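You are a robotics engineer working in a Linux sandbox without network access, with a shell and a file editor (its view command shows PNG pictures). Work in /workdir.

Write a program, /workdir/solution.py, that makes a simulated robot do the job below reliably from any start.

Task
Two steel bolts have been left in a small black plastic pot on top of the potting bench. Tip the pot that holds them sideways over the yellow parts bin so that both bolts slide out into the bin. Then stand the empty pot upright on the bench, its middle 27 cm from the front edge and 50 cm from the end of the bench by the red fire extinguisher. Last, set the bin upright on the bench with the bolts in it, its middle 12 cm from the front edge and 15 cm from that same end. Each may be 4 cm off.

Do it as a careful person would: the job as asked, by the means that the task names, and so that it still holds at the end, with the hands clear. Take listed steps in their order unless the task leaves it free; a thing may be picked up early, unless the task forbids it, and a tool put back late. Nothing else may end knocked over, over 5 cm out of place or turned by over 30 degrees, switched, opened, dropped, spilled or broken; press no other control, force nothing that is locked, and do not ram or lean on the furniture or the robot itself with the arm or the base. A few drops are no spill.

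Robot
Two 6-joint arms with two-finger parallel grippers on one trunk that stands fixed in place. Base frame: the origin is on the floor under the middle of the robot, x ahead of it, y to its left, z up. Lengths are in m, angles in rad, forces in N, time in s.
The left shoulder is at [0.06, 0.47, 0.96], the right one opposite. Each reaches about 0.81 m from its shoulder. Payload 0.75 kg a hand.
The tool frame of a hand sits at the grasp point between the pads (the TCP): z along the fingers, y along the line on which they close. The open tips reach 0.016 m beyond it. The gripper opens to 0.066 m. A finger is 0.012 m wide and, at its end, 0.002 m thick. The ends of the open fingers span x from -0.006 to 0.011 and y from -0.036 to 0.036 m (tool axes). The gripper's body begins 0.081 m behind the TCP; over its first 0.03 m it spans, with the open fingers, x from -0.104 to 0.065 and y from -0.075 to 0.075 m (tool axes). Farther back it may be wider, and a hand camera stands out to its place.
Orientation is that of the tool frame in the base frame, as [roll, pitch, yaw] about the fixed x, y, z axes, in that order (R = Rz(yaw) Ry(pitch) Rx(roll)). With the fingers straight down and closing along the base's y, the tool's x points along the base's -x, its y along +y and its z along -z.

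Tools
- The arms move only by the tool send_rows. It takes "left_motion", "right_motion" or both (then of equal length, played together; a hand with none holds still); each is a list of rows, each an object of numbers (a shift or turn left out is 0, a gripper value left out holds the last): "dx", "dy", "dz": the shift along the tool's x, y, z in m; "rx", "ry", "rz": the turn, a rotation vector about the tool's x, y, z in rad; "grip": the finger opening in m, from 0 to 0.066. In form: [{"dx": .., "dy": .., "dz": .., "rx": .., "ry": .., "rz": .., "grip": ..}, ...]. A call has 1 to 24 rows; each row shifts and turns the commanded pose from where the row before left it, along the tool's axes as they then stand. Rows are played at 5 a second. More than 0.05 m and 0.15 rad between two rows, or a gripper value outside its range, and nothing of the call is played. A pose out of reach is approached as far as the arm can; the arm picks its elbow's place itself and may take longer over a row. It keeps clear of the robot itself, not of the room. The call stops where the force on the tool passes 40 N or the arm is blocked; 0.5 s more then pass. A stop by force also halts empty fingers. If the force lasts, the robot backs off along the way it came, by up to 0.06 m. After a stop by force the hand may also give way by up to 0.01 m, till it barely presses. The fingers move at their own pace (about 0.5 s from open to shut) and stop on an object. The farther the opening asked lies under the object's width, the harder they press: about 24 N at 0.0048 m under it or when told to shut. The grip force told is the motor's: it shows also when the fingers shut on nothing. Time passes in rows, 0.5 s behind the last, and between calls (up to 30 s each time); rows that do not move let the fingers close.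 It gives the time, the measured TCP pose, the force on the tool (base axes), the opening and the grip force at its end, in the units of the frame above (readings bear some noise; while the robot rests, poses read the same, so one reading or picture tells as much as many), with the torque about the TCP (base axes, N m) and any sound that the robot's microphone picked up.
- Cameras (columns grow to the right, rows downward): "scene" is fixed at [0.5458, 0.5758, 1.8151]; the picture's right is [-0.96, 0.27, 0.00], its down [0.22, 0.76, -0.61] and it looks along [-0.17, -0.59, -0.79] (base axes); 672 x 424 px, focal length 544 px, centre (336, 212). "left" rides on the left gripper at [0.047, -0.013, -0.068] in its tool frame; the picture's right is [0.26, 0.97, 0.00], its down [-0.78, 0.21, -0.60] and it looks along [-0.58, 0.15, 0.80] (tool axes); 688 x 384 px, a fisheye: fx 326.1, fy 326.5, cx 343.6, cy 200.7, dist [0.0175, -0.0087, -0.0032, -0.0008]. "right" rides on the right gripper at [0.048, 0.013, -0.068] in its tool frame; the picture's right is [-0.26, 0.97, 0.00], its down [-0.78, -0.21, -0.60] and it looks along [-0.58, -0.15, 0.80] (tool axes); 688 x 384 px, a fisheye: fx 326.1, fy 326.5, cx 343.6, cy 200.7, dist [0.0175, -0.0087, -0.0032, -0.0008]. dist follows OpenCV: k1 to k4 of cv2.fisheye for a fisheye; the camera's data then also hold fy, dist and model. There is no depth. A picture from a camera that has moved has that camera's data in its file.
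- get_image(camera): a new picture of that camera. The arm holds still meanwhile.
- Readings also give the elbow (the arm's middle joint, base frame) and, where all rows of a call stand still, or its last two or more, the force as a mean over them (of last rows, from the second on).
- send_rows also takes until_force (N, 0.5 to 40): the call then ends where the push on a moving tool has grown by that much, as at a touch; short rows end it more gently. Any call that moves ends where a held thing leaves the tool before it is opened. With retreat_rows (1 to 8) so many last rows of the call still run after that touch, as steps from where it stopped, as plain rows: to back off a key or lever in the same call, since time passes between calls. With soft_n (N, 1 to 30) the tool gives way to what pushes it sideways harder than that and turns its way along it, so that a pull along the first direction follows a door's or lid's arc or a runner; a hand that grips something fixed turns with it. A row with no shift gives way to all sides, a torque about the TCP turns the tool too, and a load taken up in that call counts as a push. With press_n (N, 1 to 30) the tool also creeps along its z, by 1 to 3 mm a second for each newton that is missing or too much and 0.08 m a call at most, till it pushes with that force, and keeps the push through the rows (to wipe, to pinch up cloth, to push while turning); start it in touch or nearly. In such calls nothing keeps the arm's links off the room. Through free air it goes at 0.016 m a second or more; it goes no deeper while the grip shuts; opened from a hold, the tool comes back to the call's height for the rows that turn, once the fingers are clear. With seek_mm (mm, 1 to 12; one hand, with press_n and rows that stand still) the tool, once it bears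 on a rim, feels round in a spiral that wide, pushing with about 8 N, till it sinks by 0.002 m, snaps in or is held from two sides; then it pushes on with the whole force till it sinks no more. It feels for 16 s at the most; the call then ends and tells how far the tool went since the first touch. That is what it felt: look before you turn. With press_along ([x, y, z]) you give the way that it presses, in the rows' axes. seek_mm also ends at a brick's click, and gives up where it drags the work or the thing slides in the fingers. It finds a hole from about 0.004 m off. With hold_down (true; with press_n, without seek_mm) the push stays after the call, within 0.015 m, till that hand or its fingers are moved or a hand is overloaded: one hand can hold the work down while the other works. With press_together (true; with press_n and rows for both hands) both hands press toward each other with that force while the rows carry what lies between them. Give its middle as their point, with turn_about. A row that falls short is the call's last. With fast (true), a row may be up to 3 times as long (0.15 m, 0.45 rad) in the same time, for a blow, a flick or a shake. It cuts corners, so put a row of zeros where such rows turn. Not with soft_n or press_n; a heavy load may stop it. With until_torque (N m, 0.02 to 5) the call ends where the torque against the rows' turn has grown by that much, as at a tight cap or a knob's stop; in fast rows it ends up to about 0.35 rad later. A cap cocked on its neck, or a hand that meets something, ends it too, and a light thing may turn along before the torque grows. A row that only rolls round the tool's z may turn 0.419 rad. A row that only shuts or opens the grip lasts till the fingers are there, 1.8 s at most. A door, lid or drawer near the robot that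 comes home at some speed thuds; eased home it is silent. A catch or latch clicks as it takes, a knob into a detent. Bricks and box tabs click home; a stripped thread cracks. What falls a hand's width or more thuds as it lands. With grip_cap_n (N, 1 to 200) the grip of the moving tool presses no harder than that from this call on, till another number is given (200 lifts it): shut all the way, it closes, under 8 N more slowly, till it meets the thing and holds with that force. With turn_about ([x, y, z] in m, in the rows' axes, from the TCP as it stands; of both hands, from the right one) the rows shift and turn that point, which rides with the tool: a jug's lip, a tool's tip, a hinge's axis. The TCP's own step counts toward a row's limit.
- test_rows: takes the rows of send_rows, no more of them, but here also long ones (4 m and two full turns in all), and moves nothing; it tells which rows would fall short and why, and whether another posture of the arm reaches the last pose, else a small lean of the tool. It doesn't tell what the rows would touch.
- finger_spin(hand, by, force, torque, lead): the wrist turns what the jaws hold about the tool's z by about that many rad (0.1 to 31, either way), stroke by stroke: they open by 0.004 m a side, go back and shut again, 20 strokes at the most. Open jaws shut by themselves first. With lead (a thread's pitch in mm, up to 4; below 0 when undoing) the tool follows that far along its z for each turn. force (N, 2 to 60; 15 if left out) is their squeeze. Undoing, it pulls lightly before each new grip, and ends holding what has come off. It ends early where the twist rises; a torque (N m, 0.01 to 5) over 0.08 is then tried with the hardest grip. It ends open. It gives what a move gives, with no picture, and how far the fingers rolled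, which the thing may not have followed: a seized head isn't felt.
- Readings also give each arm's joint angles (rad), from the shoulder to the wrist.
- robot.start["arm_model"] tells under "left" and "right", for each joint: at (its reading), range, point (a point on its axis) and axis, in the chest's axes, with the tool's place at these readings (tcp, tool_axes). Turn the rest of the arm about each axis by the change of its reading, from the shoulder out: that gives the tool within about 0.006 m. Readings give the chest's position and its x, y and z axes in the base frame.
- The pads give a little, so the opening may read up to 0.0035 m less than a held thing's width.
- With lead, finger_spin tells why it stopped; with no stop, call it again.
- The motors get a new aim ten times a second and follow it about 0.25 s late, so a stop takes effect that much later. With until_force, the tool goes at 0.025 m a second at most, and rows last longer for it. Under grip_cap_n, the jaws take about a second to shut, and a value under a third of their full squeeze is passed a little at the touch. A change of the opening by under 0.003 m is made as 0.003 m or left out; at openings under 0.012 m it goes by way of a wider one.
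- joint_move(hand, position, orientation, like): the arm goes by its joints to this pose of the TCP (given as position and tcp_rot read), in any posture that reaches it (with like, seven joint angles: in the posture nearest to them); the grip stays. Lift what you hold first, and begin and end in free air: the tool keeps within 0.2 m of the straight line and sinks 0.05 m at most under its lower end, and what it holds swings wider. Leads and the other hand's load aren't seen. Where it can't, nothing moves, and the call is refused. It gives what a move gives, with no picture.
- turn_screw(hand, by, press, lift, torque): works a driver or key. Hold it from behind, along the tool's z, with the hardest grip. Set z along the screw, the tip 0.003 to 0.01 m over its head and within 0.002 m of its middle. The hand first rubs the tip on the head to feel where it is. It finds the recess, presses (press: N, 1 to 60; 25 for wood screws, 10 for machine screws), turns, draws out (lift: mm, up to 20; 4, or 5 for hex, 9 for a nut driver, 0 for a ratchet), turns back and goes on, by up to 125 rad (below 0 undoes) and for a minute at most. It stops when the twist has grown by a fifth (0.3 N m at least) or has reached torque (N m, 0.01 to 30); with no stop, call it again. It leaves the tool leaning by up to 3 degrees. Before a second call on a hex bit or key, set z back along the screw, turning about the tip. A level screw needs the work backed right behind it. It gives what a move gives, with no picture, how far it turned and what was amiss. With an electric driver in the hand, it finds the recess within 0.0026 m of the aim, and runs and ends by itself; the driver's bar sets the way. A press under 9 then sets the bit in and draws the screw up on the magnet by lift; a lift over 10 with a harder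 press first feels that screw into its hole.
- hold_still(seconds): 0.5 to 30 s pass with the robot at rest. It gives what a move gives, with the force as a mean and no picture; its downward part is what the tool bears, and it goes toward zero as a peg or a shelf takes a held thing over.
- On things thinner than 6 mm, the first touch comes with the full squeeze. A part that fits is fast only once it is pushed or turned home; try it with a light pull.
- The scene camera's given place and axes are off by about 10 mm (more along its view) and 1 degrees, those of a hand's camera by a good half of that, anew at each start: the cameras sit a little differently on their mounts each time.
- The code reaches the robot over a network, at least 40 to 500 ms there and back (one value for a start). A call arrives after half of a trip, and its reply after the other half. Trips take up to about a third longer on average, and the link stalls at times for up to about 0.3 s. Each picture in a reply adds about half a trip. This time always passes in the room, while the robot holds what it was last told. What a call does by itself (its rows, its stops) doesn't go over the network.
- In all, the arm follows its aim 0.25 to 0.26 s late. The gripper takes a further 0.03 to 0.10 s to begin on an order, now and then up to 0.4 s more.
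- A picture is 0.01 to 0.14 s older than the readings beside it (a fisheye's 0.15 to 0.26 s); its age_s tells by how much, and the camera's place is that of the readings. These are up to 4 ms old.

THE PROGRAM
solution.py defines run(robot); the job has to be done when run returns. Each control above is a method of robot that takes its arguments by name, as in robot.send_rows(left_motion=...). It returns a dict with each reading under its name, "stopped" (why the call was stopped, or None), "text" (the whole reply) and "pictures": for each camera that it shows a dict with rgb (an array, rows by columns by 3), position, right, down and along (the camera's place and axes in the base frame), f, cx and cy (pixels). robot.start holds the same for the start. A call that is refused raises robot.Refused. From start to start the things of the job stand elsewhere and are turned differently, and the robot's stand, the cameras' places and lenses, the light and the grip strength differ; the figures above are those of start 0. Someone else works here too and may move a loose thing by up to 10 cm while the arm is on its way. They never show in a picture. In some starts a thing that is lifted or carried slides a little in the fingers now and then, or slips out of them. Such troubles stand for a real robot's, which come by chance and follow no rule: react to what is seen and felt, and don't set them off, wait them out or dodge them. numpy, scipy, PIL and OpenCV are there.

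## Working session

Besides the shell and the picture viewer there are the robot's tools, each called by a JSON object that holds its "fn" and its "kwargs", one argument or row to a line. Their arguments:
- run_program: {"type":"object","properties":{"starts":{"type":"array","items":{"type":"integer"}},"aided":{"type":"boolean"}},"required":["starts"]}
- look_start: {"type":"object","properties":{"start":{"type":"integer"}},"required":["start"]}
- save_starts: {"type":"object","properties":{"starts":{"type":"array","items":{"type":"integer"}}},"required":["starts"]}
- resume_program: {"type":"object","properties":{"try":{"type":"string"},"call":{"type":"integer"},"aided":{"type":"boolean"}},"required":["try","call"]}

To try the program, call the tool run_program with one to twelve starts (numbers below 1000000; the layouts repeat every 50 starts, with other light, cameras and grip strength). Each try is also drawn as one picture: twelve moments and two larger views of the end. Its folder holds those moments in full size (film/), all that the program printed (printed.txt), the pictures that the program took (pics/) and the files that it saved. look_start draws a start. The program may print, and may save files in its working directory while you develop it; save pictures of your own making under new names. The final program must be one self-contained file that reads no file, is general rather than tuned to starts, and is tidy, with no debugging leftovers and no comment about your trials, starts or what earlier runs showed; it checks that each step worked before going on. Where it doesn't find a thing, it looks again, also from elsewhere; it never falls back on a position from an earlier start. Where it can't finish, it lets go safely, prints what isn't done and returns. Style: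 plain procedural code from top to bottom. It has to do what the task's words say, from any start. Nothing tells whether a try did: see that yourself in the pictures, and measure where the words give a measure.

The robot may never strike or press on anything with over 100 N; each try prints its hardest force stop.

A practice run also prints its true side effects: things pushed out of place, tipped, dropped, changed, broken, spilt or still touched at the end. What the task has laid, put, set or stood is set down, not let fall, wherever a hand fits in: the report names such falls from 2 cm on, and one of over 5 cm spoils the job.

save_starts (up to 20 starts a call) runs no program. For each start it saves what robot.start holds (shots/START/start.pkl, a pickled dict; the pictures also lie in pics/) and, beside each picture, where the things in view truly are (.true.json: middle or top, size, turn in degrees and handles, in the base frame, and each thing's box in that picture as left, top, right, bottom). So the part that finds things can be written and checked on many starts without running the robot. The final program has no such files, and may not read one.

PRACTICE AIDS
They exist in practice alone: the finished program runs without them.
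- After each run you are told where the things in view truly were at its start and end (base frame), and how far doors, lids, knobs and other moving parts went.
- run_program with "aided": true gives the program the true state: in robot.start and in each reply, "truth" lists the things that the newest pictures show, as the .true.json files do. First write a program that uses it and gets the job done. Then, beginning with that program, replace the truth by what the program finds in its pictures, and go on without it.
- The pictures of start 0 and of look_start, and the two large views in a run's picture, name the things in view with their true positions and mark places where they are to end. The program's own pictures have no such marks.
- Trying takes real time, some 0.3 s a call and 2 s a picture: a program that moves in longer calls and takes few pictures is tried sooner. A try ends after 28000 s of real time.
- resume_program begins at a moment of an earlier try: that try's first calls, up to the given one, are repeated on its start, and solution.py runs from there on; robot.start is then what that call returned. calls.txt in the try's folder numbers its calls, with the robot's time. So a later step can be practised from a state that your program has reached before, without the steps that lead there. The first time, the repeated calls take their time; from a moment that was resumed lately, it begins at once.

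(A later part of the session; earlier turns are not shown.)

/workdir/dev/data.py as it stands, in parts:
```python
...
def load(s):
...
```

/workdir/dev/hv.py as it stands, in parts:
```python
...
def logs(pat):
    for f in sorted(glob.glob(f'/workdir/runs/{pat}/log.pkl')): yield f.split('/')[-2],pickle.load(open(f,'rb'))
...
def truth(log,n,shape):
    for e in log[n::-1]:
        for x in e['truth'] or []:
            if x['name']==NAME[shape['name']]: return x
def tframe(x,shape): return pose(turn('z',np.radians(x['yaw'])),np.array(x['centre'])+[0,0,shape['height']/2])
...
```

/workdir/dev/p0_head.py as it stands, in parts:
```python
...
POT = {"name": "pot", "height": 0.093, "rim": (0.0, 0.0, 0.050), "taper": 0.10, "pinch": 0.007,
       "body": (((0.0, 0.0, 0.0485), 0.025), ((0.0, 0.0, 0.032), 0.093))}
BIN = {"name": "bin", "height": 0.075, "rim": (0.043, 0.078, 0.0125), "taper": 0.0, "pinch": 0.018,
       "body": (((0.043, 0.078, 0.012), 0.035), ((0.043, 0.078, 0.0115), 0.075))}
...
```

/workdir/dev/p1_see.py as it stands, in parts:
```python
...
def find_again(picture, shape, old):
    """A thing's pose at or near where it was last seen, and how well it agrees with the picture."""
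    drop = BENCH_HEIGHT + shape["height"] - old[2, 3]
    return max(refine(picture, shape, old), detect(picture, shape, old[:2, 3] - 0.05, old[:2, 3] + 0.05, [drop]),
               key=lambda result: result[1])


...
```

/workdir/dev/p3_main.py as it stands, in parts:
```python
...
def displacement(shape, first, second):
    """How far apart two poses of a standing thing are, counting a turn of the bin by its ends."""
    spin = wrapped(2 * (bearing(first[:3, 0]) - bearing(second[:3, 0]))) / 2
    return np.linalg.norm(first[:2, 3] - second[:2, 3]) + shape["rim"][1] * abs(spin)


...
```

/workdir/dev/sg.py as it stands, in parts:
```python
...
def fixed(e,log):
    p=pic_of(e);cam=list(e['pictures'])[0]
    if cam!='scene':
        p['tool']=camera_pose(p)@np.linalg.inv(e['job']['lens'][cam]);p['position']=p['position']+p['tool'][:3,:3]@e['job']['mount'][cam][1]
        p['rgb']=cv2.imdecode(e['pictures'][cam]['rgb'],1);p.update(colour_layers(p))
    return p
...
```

```bash
cd /workdir/dev; cat collar.py | head -40; echo ------; cat exp1.py | head -90; echo ------; cat exp2.py | head -90; ls ../runs | head -60
```

```text
__name__='x'
exec(open('/workdir/dev/sg.py').read())
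def silhouette(shape, frames, eye):
    points, normals = outline(shape["rim"], 0.0)
    eye = ((eye - frames[..., :3, 3])[..., None, :] @ frames[..., :3, :3])
    for size, depth in shape['rings']:
        ring = eye + (outline(size, -depth)[0] - eye) * eye[..., 2:] / (eye[..., 2:] + depth)
        points = np.where((((ring - points) * normals).sum(-1) > 0)[..., None], ring, points)
    return points, normals
D=[]
for name,log in logs('01[234]_*'):
    k=0
    for e in log:
        if e['name']=='get_image' and 'sight' in e['stack'] and 'move_bin' not in e['stack']:
            p=fixed(e,log);old=e['job']['pot']
            loc=(p['position']-old[:3,3]); 
            if np.hypot(*loc[:2])>0.06 and loc[2]<.16 and k<2: D.append((p,old));k+=1
print(len(D))
for r,d in [(0.04,0.01),(.05,.012),(.05,.016),(.05,.02),(.0485,.016),(.0485,.02),(.0485,.025),(.047,.02),(.047,.025),(.047,.03)]:
    POT['rings']=[((0,0,r),d),(POT['foot'],POT['height'])];S=[];R=[]
    for p,old in D:
        f,s=fit(p,POT,old,np.array([.02,.02,.008,.04,.04,0]));S.append(s)
        i,pl=edge_points(p,POT,f,.005);R.append(np.minimum(np.abs(edge_misfit(POT,f,p['position'],i,pl)),.002).mean())
    print(r,d,np.mean(S).round(3),np.mean(R)*1000)
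------
D=np.radians
np.set_printoptions(precision=3,suppress=True,linewidth=200)
def tool(r,h): return pose(Rotation.from_euler('xyz',r[h+'_tcp_rot']).as_matrix(),r[h+'_position'])
def joints(r,h): return np.array(r[h+'_joint angles'])[[0,1,3,4,5,6]]
def diff(A,B): return B[:3,3]-A[:3,3],np.degrees(Rotation.from_matrix(B[:3,:3]@A[:3,:3].T).as_rotvec())
def follow(bot,h,poses,step=0.04,turn=0.13,grip=None,tag='',**kw):
    rows=[];cur=bot['aim'][h]
    for T in poses:
        rv=Rotation.from_matrix(cur[:3,:3].T@T[:3,:3]).as_rotvec();d=T[:3,3]-cur[:3,3]
        n=max(1,int(np.ceil(max(np.linalg.norm(d)/step,np.linalg.norm(rv)/turn))))
        R=cur[:3,:3]
        for i in range(n):
            row=dict(zip(('dx','dy','dz','rx','ry','rz'),map(float,np.r_[R.T@d/n,rv/n])))
            if grip is not None: row['grip']=grip
            rows.append(row);R=R@Rotation.from_rotvec(rv/n).as_matrix()
        cur=T
    for i in range(0,len(rows),24):
        r=bot['robot'].send_rows(**{h+'_motion':rows[i:i+24]},**kw);bot['now']=r
        if r['stopped']: break
    print(tag,len(rows),'t',r['clock'],'err',*diff(cur,tool(r,h)),'F',r[h+'_contact_force'],'w',r[h+'_gripper_width'],r[h+'_gripper_force'],r['stopped'],[ (k,r[k]) for k in r if not k.startswith(('left_','right_','chest','truth','pic','text','clock','stopped','left joints','right joints'))])
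    bot['aim'][h]=tool(r,h) if r['stopped'] else cur
    return r
def jpath(arm,q0,q1):
    T=fk(arm,np.linspace(q0,q1,200))
    d=np.linalg.norm(np.diff(T[:,:3,3],axis=0),axis=1)/0.035;a=Rotation.from_matrix(np.swapaxes(T[:-1,:3,:3],1,2)@T[1:,:3,:3]).magnitude()/0.12
    s=np.r_[0,np.cumsum(np.maximum(d,a))];n=max(1,int(np.ceil(s[-1])))
    u=np.interp(np.linspace(0,s[-1],n+1)[1:],s,np.linspace(0,1,200))
    return fk(arm,q0+u[:,None]*(q1-q0))
def grip(side,beta,up=1,tau=0.1,depth=0.018):
    w=np.array([np.sin(tau),0,np.cos(tau)]);t=np.array([0,side,0.])
    z=-np.cos(beta)*w+np.sin(beta)*t;x=up*(np.sin(beta)*w+np.cos(beta)*t)
    return pose(np.stack([x,np.cross(z,x),z],1),np.array([0.048,0,0])-depth*w)
def up(T,d): return pose(T[:3,:3],T[:3,3]+[0,0,d])
def tell(r,tag):
    for x in r['truth']:
        if x['name'] in('nursery pot','medium hex bolt'): print('    ',tag,x['name'],x['centre'],x.get('yaw'),x.get('tilt'),x.get('foot_top_z'))
def run(robot):
    st=robot.start;arm=make_arm(st,'left');h='left'
    bot=dict(robot=robot,now=st,aim={k:tool(st,k) for k in('left','right')})
    g=lambda r,n:[x for x in r['truth'] if x['name']==n][0]
    p=np.array(g(st,'nursery pot')['centre']);p[2]=0.973;b=np.array(g(st,'parts bin')['centre'])
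    side=1;G=grip(side,D(45));h0=np.arctan2(*(p-arm['shoulder'])[[1,0]])
    P=pose(rot('z',h0+D(25)-side*np.pi/2),p);T=P@G
    follow(bot,h,jpath(arm,joints(st,h),ik(arm,up(T,0.15))[0]),tag='hover');robot.get_image(camera=h)
    follow(bot,h,[up(T,0.07)],step=0.02,tag='pre');robot.get_image(camera=h)
    follow(bot,h,[T],step=0.015,tag='down');robot.get_image(camera=h)
    r=follow(bot,h,[T],grip=0.0,tag='shut');tell(robot.get_image(camera=h),'shut')
    r=follow(bot,h,[up(T,0.04)],step=0.015,tag='lift');tell(robot.get_image(camera=h),'lift')
    r=follow(bot,h,[up(T,0.11)],step=0.025,tag='lift');robot.get_image(camera='scene')
    th=D(np.arange(70,136,5));ph=side*D(170);h0=np.arctan2(*(b-arm['shoulder'])[[1,0]])
    R=rot('y',th)@rot('z',-ph);z=R@G[:3,2];yaw=h0+D(30)-np.arctan2(z[:,1],z[:,0]);R=rot('z',yaw)@R
    lip=np.array([np.cos(ph),np.sin(ph),0])*0.05
    low=np.minimum(0,(R@(lip*0.72-[0,0,0.093]-lip))[...,2])
    L=np.stack([b[0]-0.02*np.cos(yaw),b[1]-0.02*np.sin(yaw),0.985-low],-1);PP=pose(R,L-R@lip);TT=PP@G
    print('yaw',np.degrees(yaw),'lip',L[8])
    q0=joints(r,h);q1=ik(arm,TT[0])[0];print(np.degrees(ik(arm,TT)[0][::4]))
    r=follow(bot,h,jpath(arm,q0,q1),tag='over');tell(robot.get_image(camera=h),'70');robot.get_image(camera='scene')
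    for i in range(1,len(th)):
        r=follow(bot,h,[TT[i]],turn=0.05,tag=f'tilt {np.degrees(th[i]):.0f}')
        if i>=3: tell(robot.get_image(camera=h),(PP[i]@[0,0,-0.047,1])[:3])
    robot.get_image(camera='scene')
    r=follow(bot,h,TT[::-1],tag='back')
    r=follow(bot,h,jpath(arm,joints(r,h),q0),tag='upright');tell(robot.get_image(camera=h),'up')
    r=follow(bot,h,[up(T,0.025)],tag='low')
    r=follow(bot,h,[up(T,-0.02)],step=0.005,until_force=5,tag='touch');print(r[h+'_position'],T[:3,3]);tell(robot.get_image(camera=h),'touch')
    for i in range(2): follow(bot,h,[bot['aim'][h]],tag='still')
    r=follow(bot,h,[bot['aim'][h]],grip=0.05,tag='open')
    r=follow(bot,h,[up(T,0.1)],step=0.02,tag='away');tell(robot.get_image(camera=h),'end')
------
def true_frame(job, shape):
    for e in job['robot'].log[::-1]:
        for x in e['truth'] or []:
            if x['name'] == {'pot': 'nursery pot', 'bin': 'parts bin'}[shape['name']]:
                return standing(shape, x['centre'], np.radians(x['yaw']))
def survey(job):
    snap(job, 'scene'); job['pot'] = true_frame(job, POT); job['bin'] = true_frame(job, BIN)
def moved(job, shape):
    new = true_frame(job, shape); d = np.linalg.norm(new[:2, 3] - job[shape['name']][:2, 3])
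    if d > 0.01: print('MOVED', shape['name'], d, job['reading']['clock']); job[shape['name']] = new
    return d > 0.01
def say(job, hand, tag, T=None):
    r = job['reading']; print(tag, r['clock'], 'miss', None if T is None else measured(job, hand)[:3, 3] - T[:3, 3], 'F', r[hand + '_contact_force'], 'w', r[hand + '_gripper_width'], r[hand + '_gripper_force'])
def take(job, hand, shape, T):
    travel(job, hand, raised(T, 0.13 if shape is POT else 0.09), grip=OPEN); snap(job, hand); snap(job, 'scene')
    if moved(job, shape): return False
    follow(job, hand, raised(T, 0.05), stride=0.025); home_in(job, hand, raised(T, 0.05), 0.006, 1); snap(job, hand)
    if moved(job, shape): follow(job, hand, raised(T, 0.12)); return False
    follow(job, hand, raised(job['aim'][hand], -0.05), stride=0.015); home_in(job, hand, T, 0.004); say(job, hand, 'down', T); snap(job, hand)
    set_grip(job, hand, 0.0); say(job, hand, 'shut', T); snap(job, hand)
    return True
def put(job, hand, T):
    follow(job, hand, raised(T, 0.015), stride=0.02); home_in(job, hand, raised(T, 0.015), 0.006); say(job, hand, 'above', T); snap(job, hand)
    for i in range(6):
        z = measured(job, hand)[2, 3]
        follow(job, hand, raised(job['aim'][hand], -0.008), stride=0.004); say(job, hand, ' lower', T)
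        if i and z - measured(job, hand)[2, 3] < 0.002: break
    follow(job, hand, raised(job['aim'][hand], 0.008), stride=0.004); say(job, hand, ' ease', T)
    set_grip(job, hand, 0.04); say(job, hand, 'open', T)
    follow(job, hand, raised(T, 0.06), stride=0.015); follow(job, hand, raised(T, 0.10), grip=OPEN); snap(job, hand)
def move_bin(job, hands, places):
    for _ in range(3):
        (v, hold, frame), hand = max(((plan_bin_move(job, h, p), h) for h in hands for p in places), key=lambda o: o[0][0])
        print('bin plan', hand, v, hold[:3, 3], np.degrees(np.arccos(-hold[2, 2])), hold[2, 0], frame[:2, 3])
        if take(job, hand, BIN, job['bin'] @ hold): break
    T = raised(job['bin'] @ hold, BIN_LIFT)
    follow(job, hand, raised(T, 0.015), stride=0.015); home_in(job, hand, T, 0.006); say(job, hand, 'lifted', T); snap(job, hand)
    sag = job['aim'][hand][2, 3] - T[2, 3]
    follow(job, hand, slide_path(job['bin'], frame, BIN_LIFT + sag) @ hold, stride=0.025, twist=0.1); say(job, hand, 'carried', frame @ hold)
    put(job, hand, frame @ hold); park(job, hand); survey(job)
def park(job, hand):
    travel(job, hand, job['home'][hand])

def run(robot):
    global PINCH_DEPTH
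    st = robot.start; h='left'
    job = dict(robot=robot, reading=st, arms={h: arm_geometry(st, h) for h in HANDS})
    job['aim'] = {h: measured(job, h) for h in HANDS}
    survey(job); first=True; place=job['pot'][:2,3].copy()
    for along in (-1,1):
      for depth,slant,rx in ((0.006,45,0),(0.012,45,0),(0.018,45,15),(0.026,45,15),(0.026,35,15),(0.018,35,10)):
        PINCH_DEPTH=depth; hold=pinch(POT,0.,along,np.radians(slant),True)@pose(turn('x',np.radians(rx)*along),[0,0,0])
        pot=true_frame(job,POT); out=reach_bearing(job['arms'][h],pot)+np.radians(30)
        T=standing(POT,pot[:2,3],out-bearing(hold[:3,2]))@hold
        travel(job,h,raised(T,0.06),grip=OPEN); pic=snap(job,h); P,sh=detect(pic,POT,pot[:2,3]-0.03,pot[:2,3]+0.03); T=shifted(T,P[:3,3]-pot[:3,3])
        follow(job,h,T,stride=0.015); home_in(job,h,T,0.003)
        pic=snap(job,h); free=np.array([.01,.01,.01,.3,.3,.3]); P0,s0=fit(pic,POT,P,free,(0.015,.01,.006,.004)); A=np.linalg.inv(measured(job,h))@P0
        set_grip(job,h,0.0); w0=job['reading']['left_gripper_width']; t0=[x for x in job['reading']['truth'] if x['name']=='nursery pot'][0]['tilt']
        follow(job,h,raised(T,0.05),stride=0.015); pic=snap(job,h); t=[x for x in job['reading']['truth'] if x['name']=='nursery pot'][0]
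        M=measured(job,h); P1,s1=fit(pic,POT,M@np.linalg.inv(hold),free,(0.02,0.015,.01,.006,.004)); B=np.linalg.inv(M)@P1; N=np.linalg.inv(hold)
        print(along,depth,slant,rx,'w',w0,job['reading']['left_gripper_width'],'tilt',t0,t['tilt'],'| nom',N[:3,3]*1000//1,N[:3,2].round(2),'| open',A[:3,3]*1000//1,A[:3,2].round(2),round(s0,2),'| held',B[:3,3]*1000//1,B[:3,2].round(2),round(s1,2),'true-fit',(t['centre']-(P1@[0,0,-.0465,1])[:3])*1000//1)
        follow(job,h,raised(shifted(T,np.r_[place-pot[:2,3],0]),-0.008),stride=0.01); set_grip(job,h,0.05); follow(job,h,raised(T,0.07),stride=0.02)
002_start1
005_start0
006_start2
007_start1
007_start2
010_start43
011_start21
011_start22
011_start3
011_start31
011_start34
011_start45
011_start6
011_start8
012_start45
012_start6
013_start0
013_start22
013_start24
013_start3
013_start31
013_start52
013_start67
013_start71
014_start10
014_start11
014_start12
014_start13
014_start14
014_start22
014_start24
014_start31
014_start4
014_start5
014_start7
014_start9
015_start15
015_start16
015_start17
015_start18
015_start19
015_start20
015_start23
015_start25
015_start26
015_start27
015_start4
015_start5
016_start1
016_start2
016_start21
016_start28
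016_start29
016_start30
016_start32
016_start33
016_start34
016_start35
016_start4
016_start8
```

```bash
cd /workdir; python - <<'E'
import pickle,cv2,numpy as np
ims=[]
for r,ns in (('018_start6',(35,39,64)),('018_start24',(48,53,77)),('018_start26',(55,66)),('018_start42',(25,))):
    log=pickle.load(open(f'runs/{r}/log.pkl','rb'))
    for n in ns:
        e=log[n];im=cv2.imdecode(e['pictures']['left']['rgb'],1)[...,::-1].copy()
        im=np.uint8(255*(im/255.)**0.55)
        cv2.putText(im,f"{r} {n} w={e['reading']['left_gripper_width']}",(5,20),0,0.6,(0,0,255),2);ims.append(im)
M=np.vstack([np.hstack(ims[i:i+3]) for i in (0,3,6)]);cv2.imwrite('/tmp/r.png',M)
E
```

```text
(no output)
```

View /tmp/r.png

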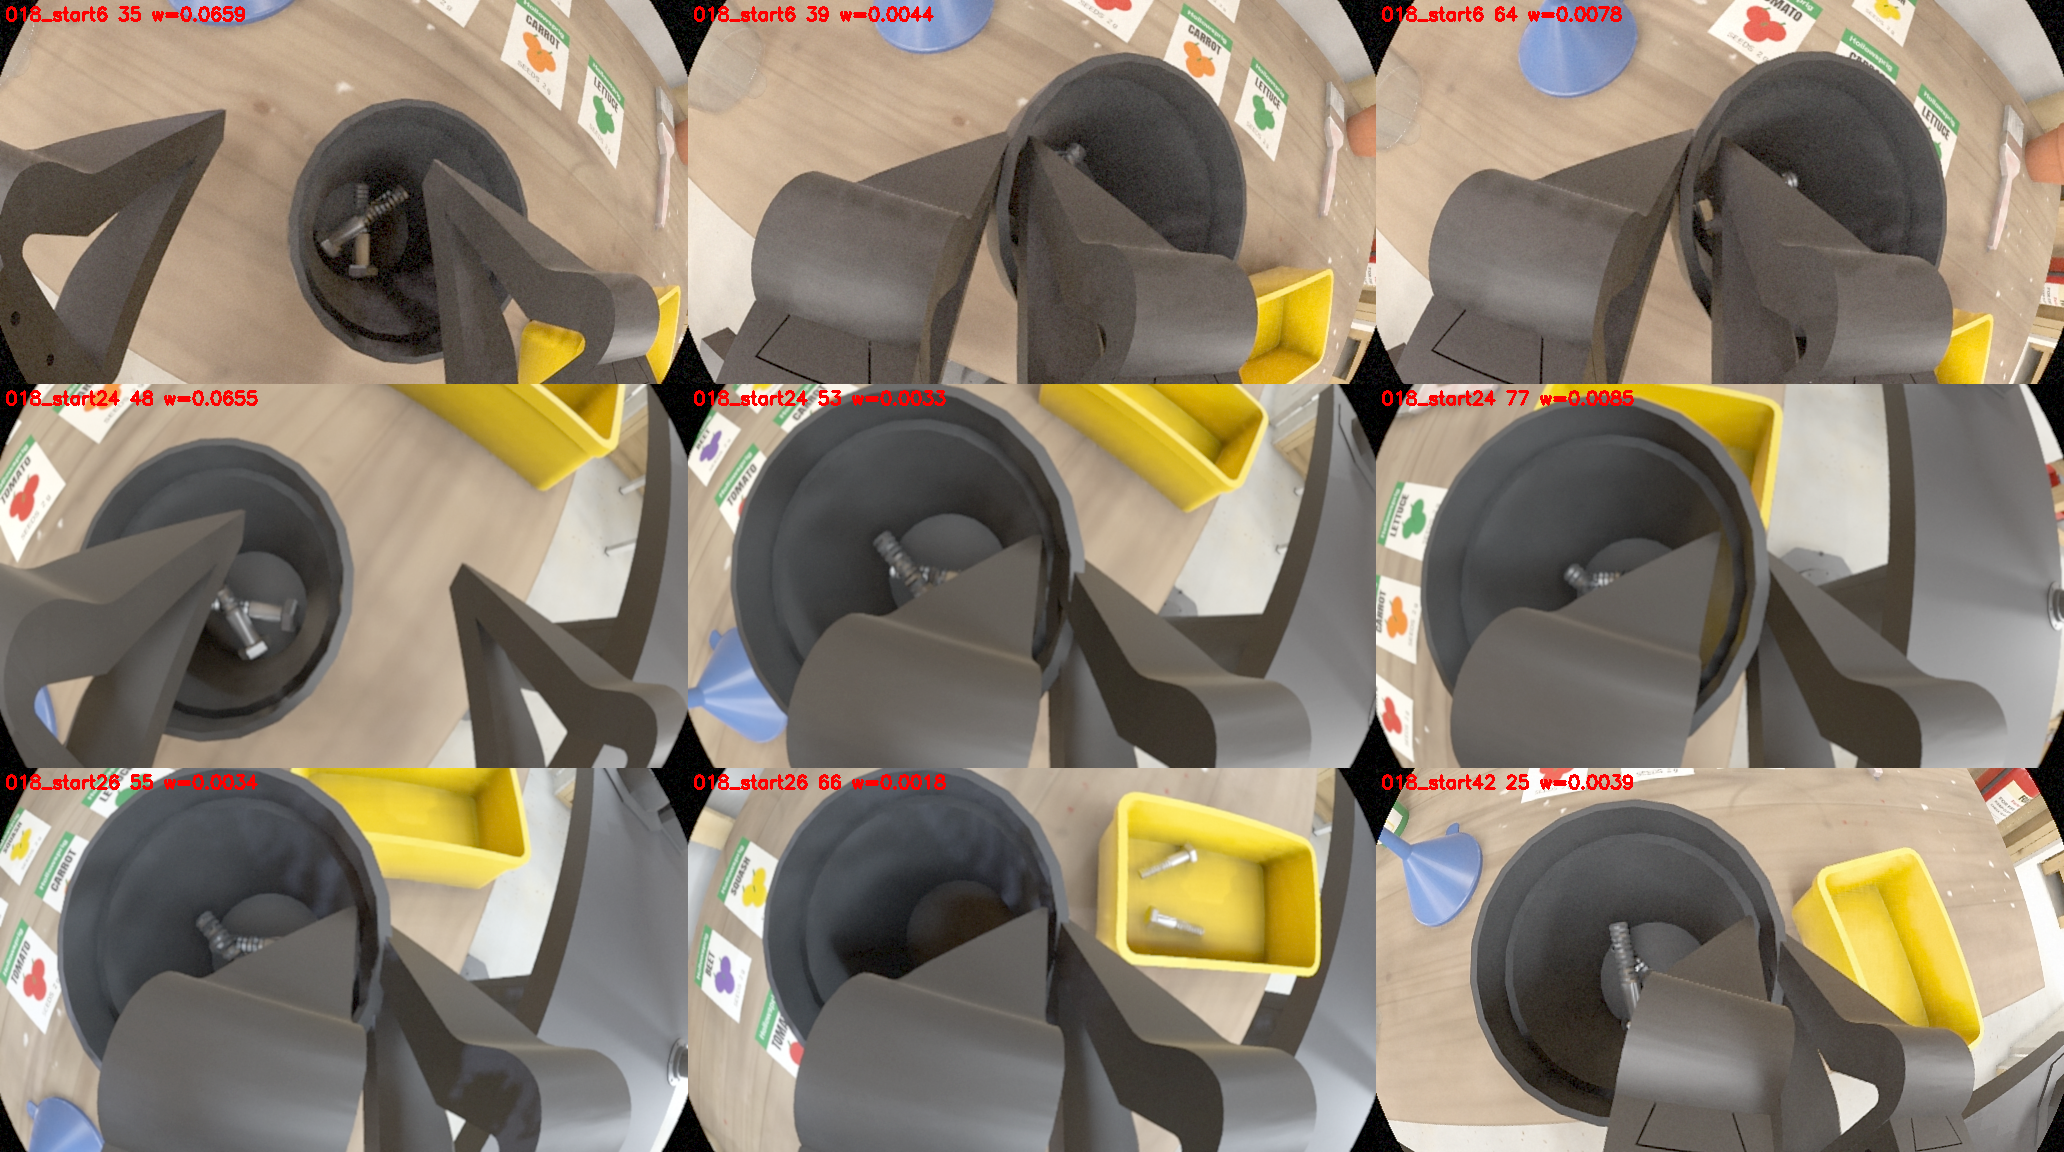

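```bash
cd /workdir; cut -c1-230 runs/007_start2/printed.txt; cut -c1-230 runs/007_start1/printed.txt; cut -c1-200 runs/006_start2/printed.txt | head -20
```

```text
corner [ 0.27 -0.4 ]
pot plan 0.28254670748005667 -0.7071067811865475
down 9.2 miss [ 0.     0.001 -0.002] F [3.2, 0.5, 8.1] w 0.066 0.1
shut 14.5 miss [-0.001 -0.    -0.005] F [0.8, 1.3, 8.1] w 0.0094 29.8
lifted 16.1 miss [-0.001  0.     0.017] F [0.5, -0.6, -9.9] w 0.007 29.8
lifted 17.7 miss [ 0.001 -0.001  0.092] F [0.7, -0.1, -9.3] w 0.007 30.4
over 21.5 miss [0.002 0.003 0.   ] F [-20.4, 18.8, -6.1] w 0.006 29.7
over 21.5 miss [0.002 0.003 0.   ] F [-20.4, 18.8, -6.1] w 0.006 29.7
 tilt2 24.3 miss [ 0.005 -0.003 -0.024] F [21.1, -18.6, -2.6] w 0.0062 29.8
 tilt4 26.7 miss [ 0.008 -0.003 -0.022] F [18.1, -16.2, -4.2] w 0.006 29.8
 tilt5 28.3 miss [ 0.008 -0.004 -0.019] F [16.8, -16.3, -3.4] w 0.006 29.6
 tilt6 29.9 miss [ 0.005 -0.004 -0.017] F [15.0, -15.0, -4.7] w 0.006 29.6
 tilt8 32.3 miss [ 0.006 -0.005 -0.015] F [14.4, -14.3, -5.6] w 0.006 30.4
above 40.1 miss [ 0.    -0.001  0.018] F [3.4, -1.9, 5.8] w 0.006 30.2
 lower 41.4 miss [ 0.    -0.001  0.01 ] F [4.5, -1.7, 6.2] w 0.006 29.8
 lower 42.6 miss [ 0.001 -0.001  0.003] F [3.8, -1.3, 6.8] w 0.006 30.1
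 lower 43.8 miss [ 0.002 -0.001 -0.001] F [4.8, -2.1, 9.5] w 0.006 29.8
 lower 45.0 miss [ 0.004 -0.001 -0.002] F [4.4, -1.3, 13.1] w 0.006 30.3
 ease 46.1 miss [ 0.003  0.001 -0.003] F [-8.7, 5.6, 3.3] w 0.006 30.1
open 47.1 miss [ 0.002  0.001 -0.007] F [-3.6, 2.1, 3.6] w 0.0398 0.1
bin plan right 0.3 [-0.053  0.    -0.018] 10.000000000000012 0.17364817766693033 [ 0.39 -0.25]
down 62.0 miss [ 0.002 -0.001  0.002] F [1.5, 1.5, 5.4] w 0.066 0.0
shut 63.3 miss [0.002 0.    0.002] F [-3.6, -5.9, 2.5] w 0.0022 30.4
lifted 64.7 miss [-0.    -0.002 -0.   ] F [-9.2, -12.4, -8.3] w 0.0022 29.9
carried 67.2 miss [0.001 0.002 0.031] F [12.0, 9.0, -0.2] w 0.0022 30.0
above 68.2 miss [-0.     0.     0.016] F [3.2, 2.6, 4.0] w 0.0022 30.1
 lower 69.5 miss [ 0.001 -0.001  0.009] F [1.1, 1.8, 5.3] w 0.0022 30.2
 lower 70.7 miss [0.002 0.    0.003] F [2.5, 0.3, 8.6] w 0.0022 29.6
 lower 71.8 miss [0.004 0.    0.002] F [4.1, 2.1, 24.2] w 0.0024 30.4
 ease 73.0 miss [0.002 0.    0.003] F [-4.5, -2.3, 3.3] w 0.0022 29.8
open 74.0 miss [ 0.001 -0.001 -0.   ] F [1.7, 0.7, 4.5] w 0.0402 0.1
END pot [ 0.025 -0.008] bin [0.004 0.001]
corner [ 0.32 -0.35]
pot plan 0.26883127241275084 -0.7071067811865475
down 12.1 miss [ 0.001 -0.001  0.003] F [2.0, -3.8, 12.8] w 0.066 0.0
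shut 13.8 miss [-0.001 -0.002 -0.001] F [0.7, -4.1, 10.4] w 0.0139 32.6
lifted 15.7 miss [-0.002  0.     0.026] F [1.1, -0.4, -10.5] w 0.007 33.0
lifted 18.0 miss [-0.001  0.     0.101] F [1.6, -0.8, -9.2] w 0.007 32.7
over 21.7 miss [-0.001  0.004  0.007] F [-10.5, 12.2, -2.2] w 0.007 32.7
over 22.7 miss [ 0.001 -0.001  0.001] F [-10.3, 12.2, -1.3] w 0.007 32.9
 tilt2 26.0 miss [ 0.002 -0.003  0.006] F [2.8, -0.7, 4.5] w 0.007 33.6
  [23 t=28.6] follow {'heard': 'thud'}
 tilt4 28.6 miss [ 0.003 -0.003  0.007] F [3.0, -1.7, 5.3] w 0.007 33.1
 tilt5 30.3 miss [ 0.003 -0.003  0.006] F [0.1, 1.6, 4.7] w 0.007 32.4
 tilt6 32.0 miss [ 0.002 -0.002  0.002] F [-6.7, 14.2, 1.8] w 0.007 33.3
 tilt8 34.8 miss [ 0.002 -0.002  0.003] F [-7.6, 13.0, 2.5] w 0.007 32.6
above 53.9 miss [-0.    -0.001  0.019] F [2.8, -1.0, 5.0] w 0.007 32.5
 lower 55.5 miss [ 0.001 -0.001  0.016] F [6.1, -1.2, 9.8] w 0.0068 33.6
 lower 56.9 miss [0.003 0.    0.015] F [3.5, 0.9, 12.1] w 0.0068 33.1
 ease 58.2 miss [0.002 0.001 0.014] F [-7.8, 2.7, 2.2] w 0.0068 32.8
open 59.3 miss [0.001 0.002 0.009] F [-5.7, 1.4, 1.4] w 0.0398 0.0
bin plan right 0.17934464607299427 [ 0.     0.088 -0.018] 45.0 -0.7071067811865475 [ 0.44 -0.2 ]
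down 77.2 miss [ 0.003 -0.001  0.008] F [17.0, 12.5, 18.7] w 0.0656 0.1
shut 79.0 miss [-0.002  0.002 -0.004] F [10.0, 7.8, 11.6] w 0.0022 32.9
lifted 81.0 miss [-0.002 -0.001 -0.   ] F [-17.5, -14.5, -7.4] w 0.0022 32.9
carried 84.1 miss [0.002 0.002 0.023] F [15.9, 5.9, -5.4] w 0.0022 32.8
above 85.3 miss [0.001 0.001 0.017] F [2.8, 2.1, 5.3] w 0.0022 33.4
 lower 87.1 miss [0.    0.    0.009] F [3.1, 0.8, 5.0] w 0.0022 32.9
 lower 88.5 miss [0.001 0.    0.001] F [1.3, 0.0, 4.7] w 0.0022 33.4
 lower 89.8 miss [ 0.001  0.001 -0.006] F [3.3, 0.4, 5.4] w 0.0022 32.9
 lower 91.2 miss [ 0.003  0.001 -0.007] F [1.3, -1.0, 13.1] w 0.0022 33.0
 ease 92.6 miss [ 0.002  0.001 -0.007] F [-3.7, -0.4, 2.6] w 0.0022 33.1
open 93.7 miss [ 0.001  0.001 -0.008] F [-0.3, 1.7, 3.3] w 0.0403 0.0
END pot [ 0.021 -0.012] bin [-0.004 -0.003]
hover 30 t 7.2 err [-0.001  0.003 -0.004] [0.691 0.467 0.565] F [-8.7, 14.3, -5.8] w 0.066 0.0 None []
pre 4 t 8.7 err [0.    0.    0.004] [ 0.097 -0.144  0.171] F [0.6, -1.7, 6.7] w 0.066 0.0 None []
down 5 t 10.4 err [ 0.002 -0.002  0.011] [-0.723 -0.779  0.085] F [-0.6, -2.0, 11.3] w 0.0658 0.0 None []
shut 1 t 11.9 err [ 0.003 -0.002  0.008] [-0.216 -1.2   -0.237] F [-0.4, -2.9, 10.0] w 0.0052 29.9 None []
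     shut nursery pot [0.411, 0.124, 0.932] -1.0 11 [0.873, 0.991]
     shut medium hex bolt [0.419, 0.12, 0.898] 16.0 37 [0.881, 0.915]
     shut medium hex bolt [0.418, 0.132, 0.905] -2.0 29 [0.884, 0.926]
lift 3 t 13.2 err [-0.     0.002 -0.025] [2.311 1.156 0.294] F [0.9, -0.5, -11.5] w 0.0048 29.8 None []
     lift nursery pot [0.409, 0.126, 0.936] -2.0 6 [0.883, 0.99]
     lift medium hex bolt [0.414, 0.12, 0.902] 15.0 34 [0.887, 0.917]
     lift medium hex bolt [0.413, 0.133, 0.908] -1.0 30 [0.889, 0.927]
lift 3 t 14.5 err [ 0.001 -0.002 -0.028] [2.894 1.185 0.133] F [1.1, -0.5, -11.3] w 0.0048 29.6 None []
yaw [106.477 108.079 109.395 110.446 111.248 111.816 112.157 112.279 112.182 111.866 111.325 110.55  109.529 108.244] lip [ 0.429 -0.056  0.985]
[[  65.741   42.185   42.254  -50.89    50.322  -43.749]
 [  66.005   31.736   70.766  -87.486   40.559    9.443]
 [  66.071   28.045   87.19  -119.403   49.417   54.795]
 [  64.992   29.989   97.197 -137.792   66.847   86.985]]
over 13 t 18.0 err [ 0.     0.001 -0.012] [ 1.674  0.242 -0.009] F [-10.0, 24.8, -6.9] w 0.0048 29.4 None []
     70 nursery pot [0.439, -0.125, 1.022] 31.0 61 [0.941, 1.104]
     70 medium hex bolt [0.455, -0.153, 1.009] 43.0 42 [0.983, 1.036]
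```

```bash
cd /workdir/dev; cat hv.py | head -30; cat > bs.py <<'E'
__name__='x'
exec(open('/workdir/dev/sg.py').read())
for name,log in logs(sys.argv[1]):
    s=''
    for e in log:
        if e['name']=='get_image' and 'sight' in e['stack'] and (('move_bin' in e['stack'])==(sys.argv[2]=='B')):
            shape=BIN if sys.argv[2]=='B' else POT
            p=fixed(e,log);old=e['job'][shape['name']];f,sh=find_again(p,shape,old)
            t=tframe(truth(log,e['n'],shape),shape)
            s+=f" | {e['n']} z{p['tool'][2,3]:.3f} " + ('none' if f is None else f"d{displacement(shape,old,f)*1000:.0f} s{sh:.2f} e{np.linalg.norm(f[:2,3]-t[:2,3])*1000:.0f}")
    print(name[:11],s)
E
OMP_NUM_THREADS=1 timeout 550 python bs.py '01[68]*' B
```

```text
import pickle,glob,sys
exec(open('/workdir/dev/p0_head.py').read()+open('/workdir/dev/p1_see.py').read())
np.set_printoptions(precision=3,suppress=True,linewidth=220)
NAME={'pot':'nursery pot','bin':'parts bin'}
def logs(pat):
    for f in sorted(glob.glob(f'/workdir/runs/{pat}/log.pkl')): yield f.split('/')[-2],pickle.load(open(f,'rb'))
def pic_of(e,cam=None):
    cam=cam or list(e['pictures'])[0];p=dict(e['pictures'][cam]);p['rgb']=cv2.imdecode(p['rgb'],1);p.update(colour_layers(p));return p
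def truth(log,n,shape):
    for e in log[n::-1]:
        for x in e['truth'] or []:
            if x['name']==NAME[shape['name']]: return x
def tframe(x,shape): return pose(turn('z',np.radians(x['yaw'])),np.array(x['centre'])+[0,0,shape['height']/2])
def draw(p,shape,frame,col=(0,255,0),im=None):
    im=p['rgb'][...,::-1].copy() if im is None else im
    for pts in (outline(shape['rim'],0.)[0],silhouette(shape,frame,p['position'])[0]):
        u,v=project(p,carried(frame,pts))
        for a,b in zip(u,v):
            if abs(a)<2000 and abs(b)<2000: cv2.circle(im,(int(round(a)),int(round(b))),1,col,-1)
    return im
def sheet(ims,cols,k=1.0,out='/tmp/r.png'):
    o=[]
    for im,txt in ims:
        c=np.zeros((424 if any(i.shape[0]>384 for i,_ in ims) else 384,688,3),np.uint8);c[:im.shape[0],:im.shape[1]]=im;c=cv2.resize(c,None,fx=k,fy=k,interpolation=cv2.INTER_AREA);cv2.putText(c,txt,(3,13),0,0.45,(0,255,255),1);o.append(c)
    while len(o)%cols:o.append(o[0]*0)
    cv2.imwrite(out,np.vstack([np.hstack(o[i:i+cols]) for i in range(0,len(o),cols)]))Traceback (most recent call last):
  File "/workdir/dev/bs.py", line 10, in <module>
    s+=f" | {e['n']} z{p['tool'][2,3]:.3f} " + ('none' if f is None else f"d{displacement(shape,old,f)*1000:.0f} s{sh:.2f} e{np.linalg.norm(f[:2,3]-t[:2,3])*1000:.0f}")
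                                                                             ^^^^^^^^^^^^
NameError: name 'displacement' is not defined
```

```bash
cd /workdir/dev; sed -i "s#^exec(open('/workdir/dev/p0_head.py').read()+open('/workdir/dev/p1_see.py').read())#exec(''.join(open('/workdir/dev/'+f).read() for f in ('p0_head.py','p1_see.py','p2_plan.py','p3_main.py')))#" hv.py; (OMP_NUM_THREADS=1 timeout 550 python bs.py '01[68]*' B > /tmp/b.txt &  OMP_NUM_THREADS=1 timeout 550 python bs.py '01[68]*' P > /tmp/p.txt; wait); cat /tmp/b.txt /tmp/p.txt
```

```text
016_start1  | 59 z1.050 d28 s0.73 e10 | 63 z1.023 d5 s0.73 e6
016_start2  | 60 z1.052 d14 s0.54 e9 | 63 z0.999 d5 s0.48 e8
016_start21  | 61 z1.054 d13 s0.67 e9 | 63 z1.001 d8 s0.62 e14
016_start28 
016_start29  | 60 z1.053 d11 s0.67 e5 | 62 z1.000 d12 s0.69 e11
016_start30  | 59 z1.053 d6 s0.52 e5 | 61 z1.003 d4 s0.50 e3 | 87 z1.060 d6 s0.52 e1 | 90 z1.008 d4 s0.50 e2
016_start32  | 93 z1.056 d13 s0.64 e7 | 96 z1.002 d3 s0.50 e5
016_start33  | 62 z1.054 d8 s0.50 e6 | 66 z1.009 d1 s0.46 e5
016_start34  | 67 z1.060 d7 s0.65 e7 | 70 z1.000 d8 s0.50 e2
016_start35  | 64 z1.054 d1 s0.81 e7 | 67 z1.011 d2 s0.62 e6
016_start4  | 64 z1.055 d7 s0.71 e4 | 68 z1.003 d2 s0.48 e6
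016_start8  | 72 z1.049 d11 s0.73 e12 | 76 z0.996 d15 s0.69 e16
018_start15  | 16 z1.058 d6 s0.48 e7 | 18 z1.013 d7 s0.38 e1 | 88 z1.058 d10 s0.69 e9 | 92 z0.995 d15 s0.38 e4
018_start24  | 17 z1.055 d5 s0.83 e8 | 20 z1.005 d2 s0.62 e7 | 114 z1.055 d8 s0.81 e8 | 116 z0.997 d3 s0.58 e9
018_start26  | 17 z1.054 d2 s0.42 e9 | 20 z1.002 d4 s0.42 e6 | 91 z1.051 d15 s0.44 e11 | 93 z1.007 d3 s0.40 e9
018_start28  | 17 z1.056 d2 s0.77 e9 | 19 z1.010 d12 s0.65 e38
018_start36  | 63 z1.054 d5 s0.81 e6 | 67 z1.000 d3 s0.69 e5
018_start37  | 61 z1.048 d15 s0.73 e10 | 63 z1.014 d4 s0.54 e10 | 90 z1.054 d13 s0.83 e7 | 92 z1.008 d1 s0.71 e6
018_start38  | 87 z1.060 d17 s0.62 e9 | 90 z1.001 d8 s0.52 e2
018_start39  | 18 z1.050 d4 s0.75 e8 | 20 z1.010 d3 s0.67 e6 | 42 z1.062 d10 s0.75 e9 | 45 z1.009 d4 s0.62 e6 | 146 z1.048 d17 s0.71 e10 | 149 z0.996 d5 s0.54 e10
018_start40  | 59 z1.056 d13 s0.60 e5 | 62 z1.006 d3 s0.58 e3
018_start41  | 59 z1.054 d12 s0.52 e6 | 62 z0.997 d6 s0.44 e10
018_start42  | 66 z1.052 d22 s0.53 e13 | 68 z1.009 d9 s0.60 e5
018_start6  | 15 z1.058 d9 s0.79 e16 | 18 z1.012 d187 s0.08 e22 | 98 z1.050 d19 s0.72 e3 | 100 z0.991 d6 s0.56 e4
016_start1  | 15 z1.090 d4 s1.00 e11 | 17 z1.031 d8 s0.79 e3 | 20 z0.986 d7 s0.80 e4
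016_start2  | 14 z1.092 d15 s0.98 e11 | 16 z1.029 d7 s0.77 e4 | 19 z0.981 d4 s0.69 e3
016_start21  | 15 z1.087 d14 s0.81 e6 | 17 z1.020 d3 s0.75 e7 | 20 z0.974 d4 s0.81 e10
016_start28  | 17 z1.083 d3 s0.69 e8 | 19 z1.028 d9 s0.67 e1 | 22 z0.986 d2 s0.75 e3 | 60 z1.081 d7 s0.94 e6 | 64 z1.027 d60 s0.09 e54 | 76 z1.082 d4 s1.00 e6 | 78 z1.026 d6 s0.79 e1 | 81 z0.982 d2 s0.81 e2
016_start29  | 15 z1.091 d16 s1.00 e11 | 18 z1.021 d8 s0.79 e3 | 20 z0.986 d3 s0.79 e2
016_start30  | 15 z1.089 d6 s1.00 e2 | 17 z1.023 d2 s0.75 e4 | 20 z0.982 d1 s0.79 e5
016_start32  | 15 z1.084 d12 s0.98 e15 | 18 z1.014 d6 s0.60 e12 | 20 z0.978 d4 s0.54 e10 | 38 z1.090 d6 s1.00 e13 | 40 z1.021 d5 s0.71 e11 | 43 z0.980 d4 s0.69 e10
016_start33  | 15 z1.089 d10 s1.00 e6 | 17 z1.026 d1 s0.73 e5 | 20 z0.984 d1 s0.79 e5
016_start34  | 17 z1.087 d7 s0.81 e11 | 19 z1.013 d11 s0.71 e12 | 21 z0.974 d6 s0.77 e15
016_start35  | 17 z1.088 d8 s0.67 e5 | 19 z1.018 d4 s0.73 e7 | 22 z0.978 d3 s0.79 e9
016_start4  | 15 z1.086 d3 s0.75 e8 | 17 z1.022 d3 s0.73 e6 | 20 z0.981 d2 s0.77 e5
016_start8  | 21 z1.086 d12 s0.85 e4 | 24 z1.018 d1 s0.77 e4 | 26 z0.985 d1 s0.77 e5
018_start15  | 43 z1.082 d2 s0.69 e8 | 45 z1.031 d7 s0.75 e3 | 47 z0.991 d1 s0.77 e3
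018_start24  | 44 z1.087 d2 s0.69 e3 | 46 z1.022 d4 s0.73 e3 | 48 z0.983 d1 s0.75 e3 | 67 z1.089 d5 s0.69 e3 | 70 z1.021 d5 s0.73 e3 | 72 z0.983 d1 s0.79 e3
018_start26  | 45 z1.089 d5 s0.69 e3 | 47 z1.029 d4 s0.71 e2 | 50 z0.988 d2 s0.73 e3
018_start28  | 43 z1.085 d7 s1.00 e6 | 45 z1.029 d6 s0.81 e1 | 48 z0.982 d2 s0.79 e2
018_start36  | 17 z1.088 d1 s1.00 e3 | 19 z1.024 d2 s0.77 e1 | 22 z0.983 d2 s0.75 e2
018_start37  | 15 z1.090 d8 s1.00 e21 | 17 z1.033 d10 s0.85 e14 | 20 z0.984 d8 s0.81 e10
018_start38  | 19 z1.091 d4 s1.00 e7 | 21 z1.019 d1 s0.77 e7 | 24 z0.973 d4 s0.75 e4 | 42 z1.093 d7 s1.00 e9 | 45 z1.015 d2 s0.73 e7 | 47 z0.977 d3 s0.73 e4
018_start39  | 75 z1.092 d3 s0.90 e8 | 78 z1.014 d5 s0.60 e3 | 81 z0.978 d3 s0.65 e1 | 96 z1.093 d5 s0.98 e8 | 99 z1.015 d6 s0.60 e2 | 102 z0.978 d3 s0.65 e0
018_start40  | 15 z1.089 d10 s0.85 e8 | 17 z1.015 d7 s0.67 e6 | 20 z0.977 d3 s0.65 e7
018_start41  | 16 z1.091 d19 s1.00 e8 | 18 z1.025 d5 s0.79 e3 | 21 z0.981 d3 s0.71 e1
018_start42  | 16 z1.089 d10 s0.65 e16 | 18 z1.024 d3 s0.75 e17 | 21 z0.982 d2 s0.77 e16
018_start6  | 30 z1.090 d9 s1.00 e16 | 33 z1.032 d5 s0.77 e16 | 35 z0.994 d4 s0.79 e16 | 54 z1.089 d12 s0.79 e17 | 57 z1.031 d6 s0.75 e15 | 59 z0.993 d4 s0.79 e16
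```

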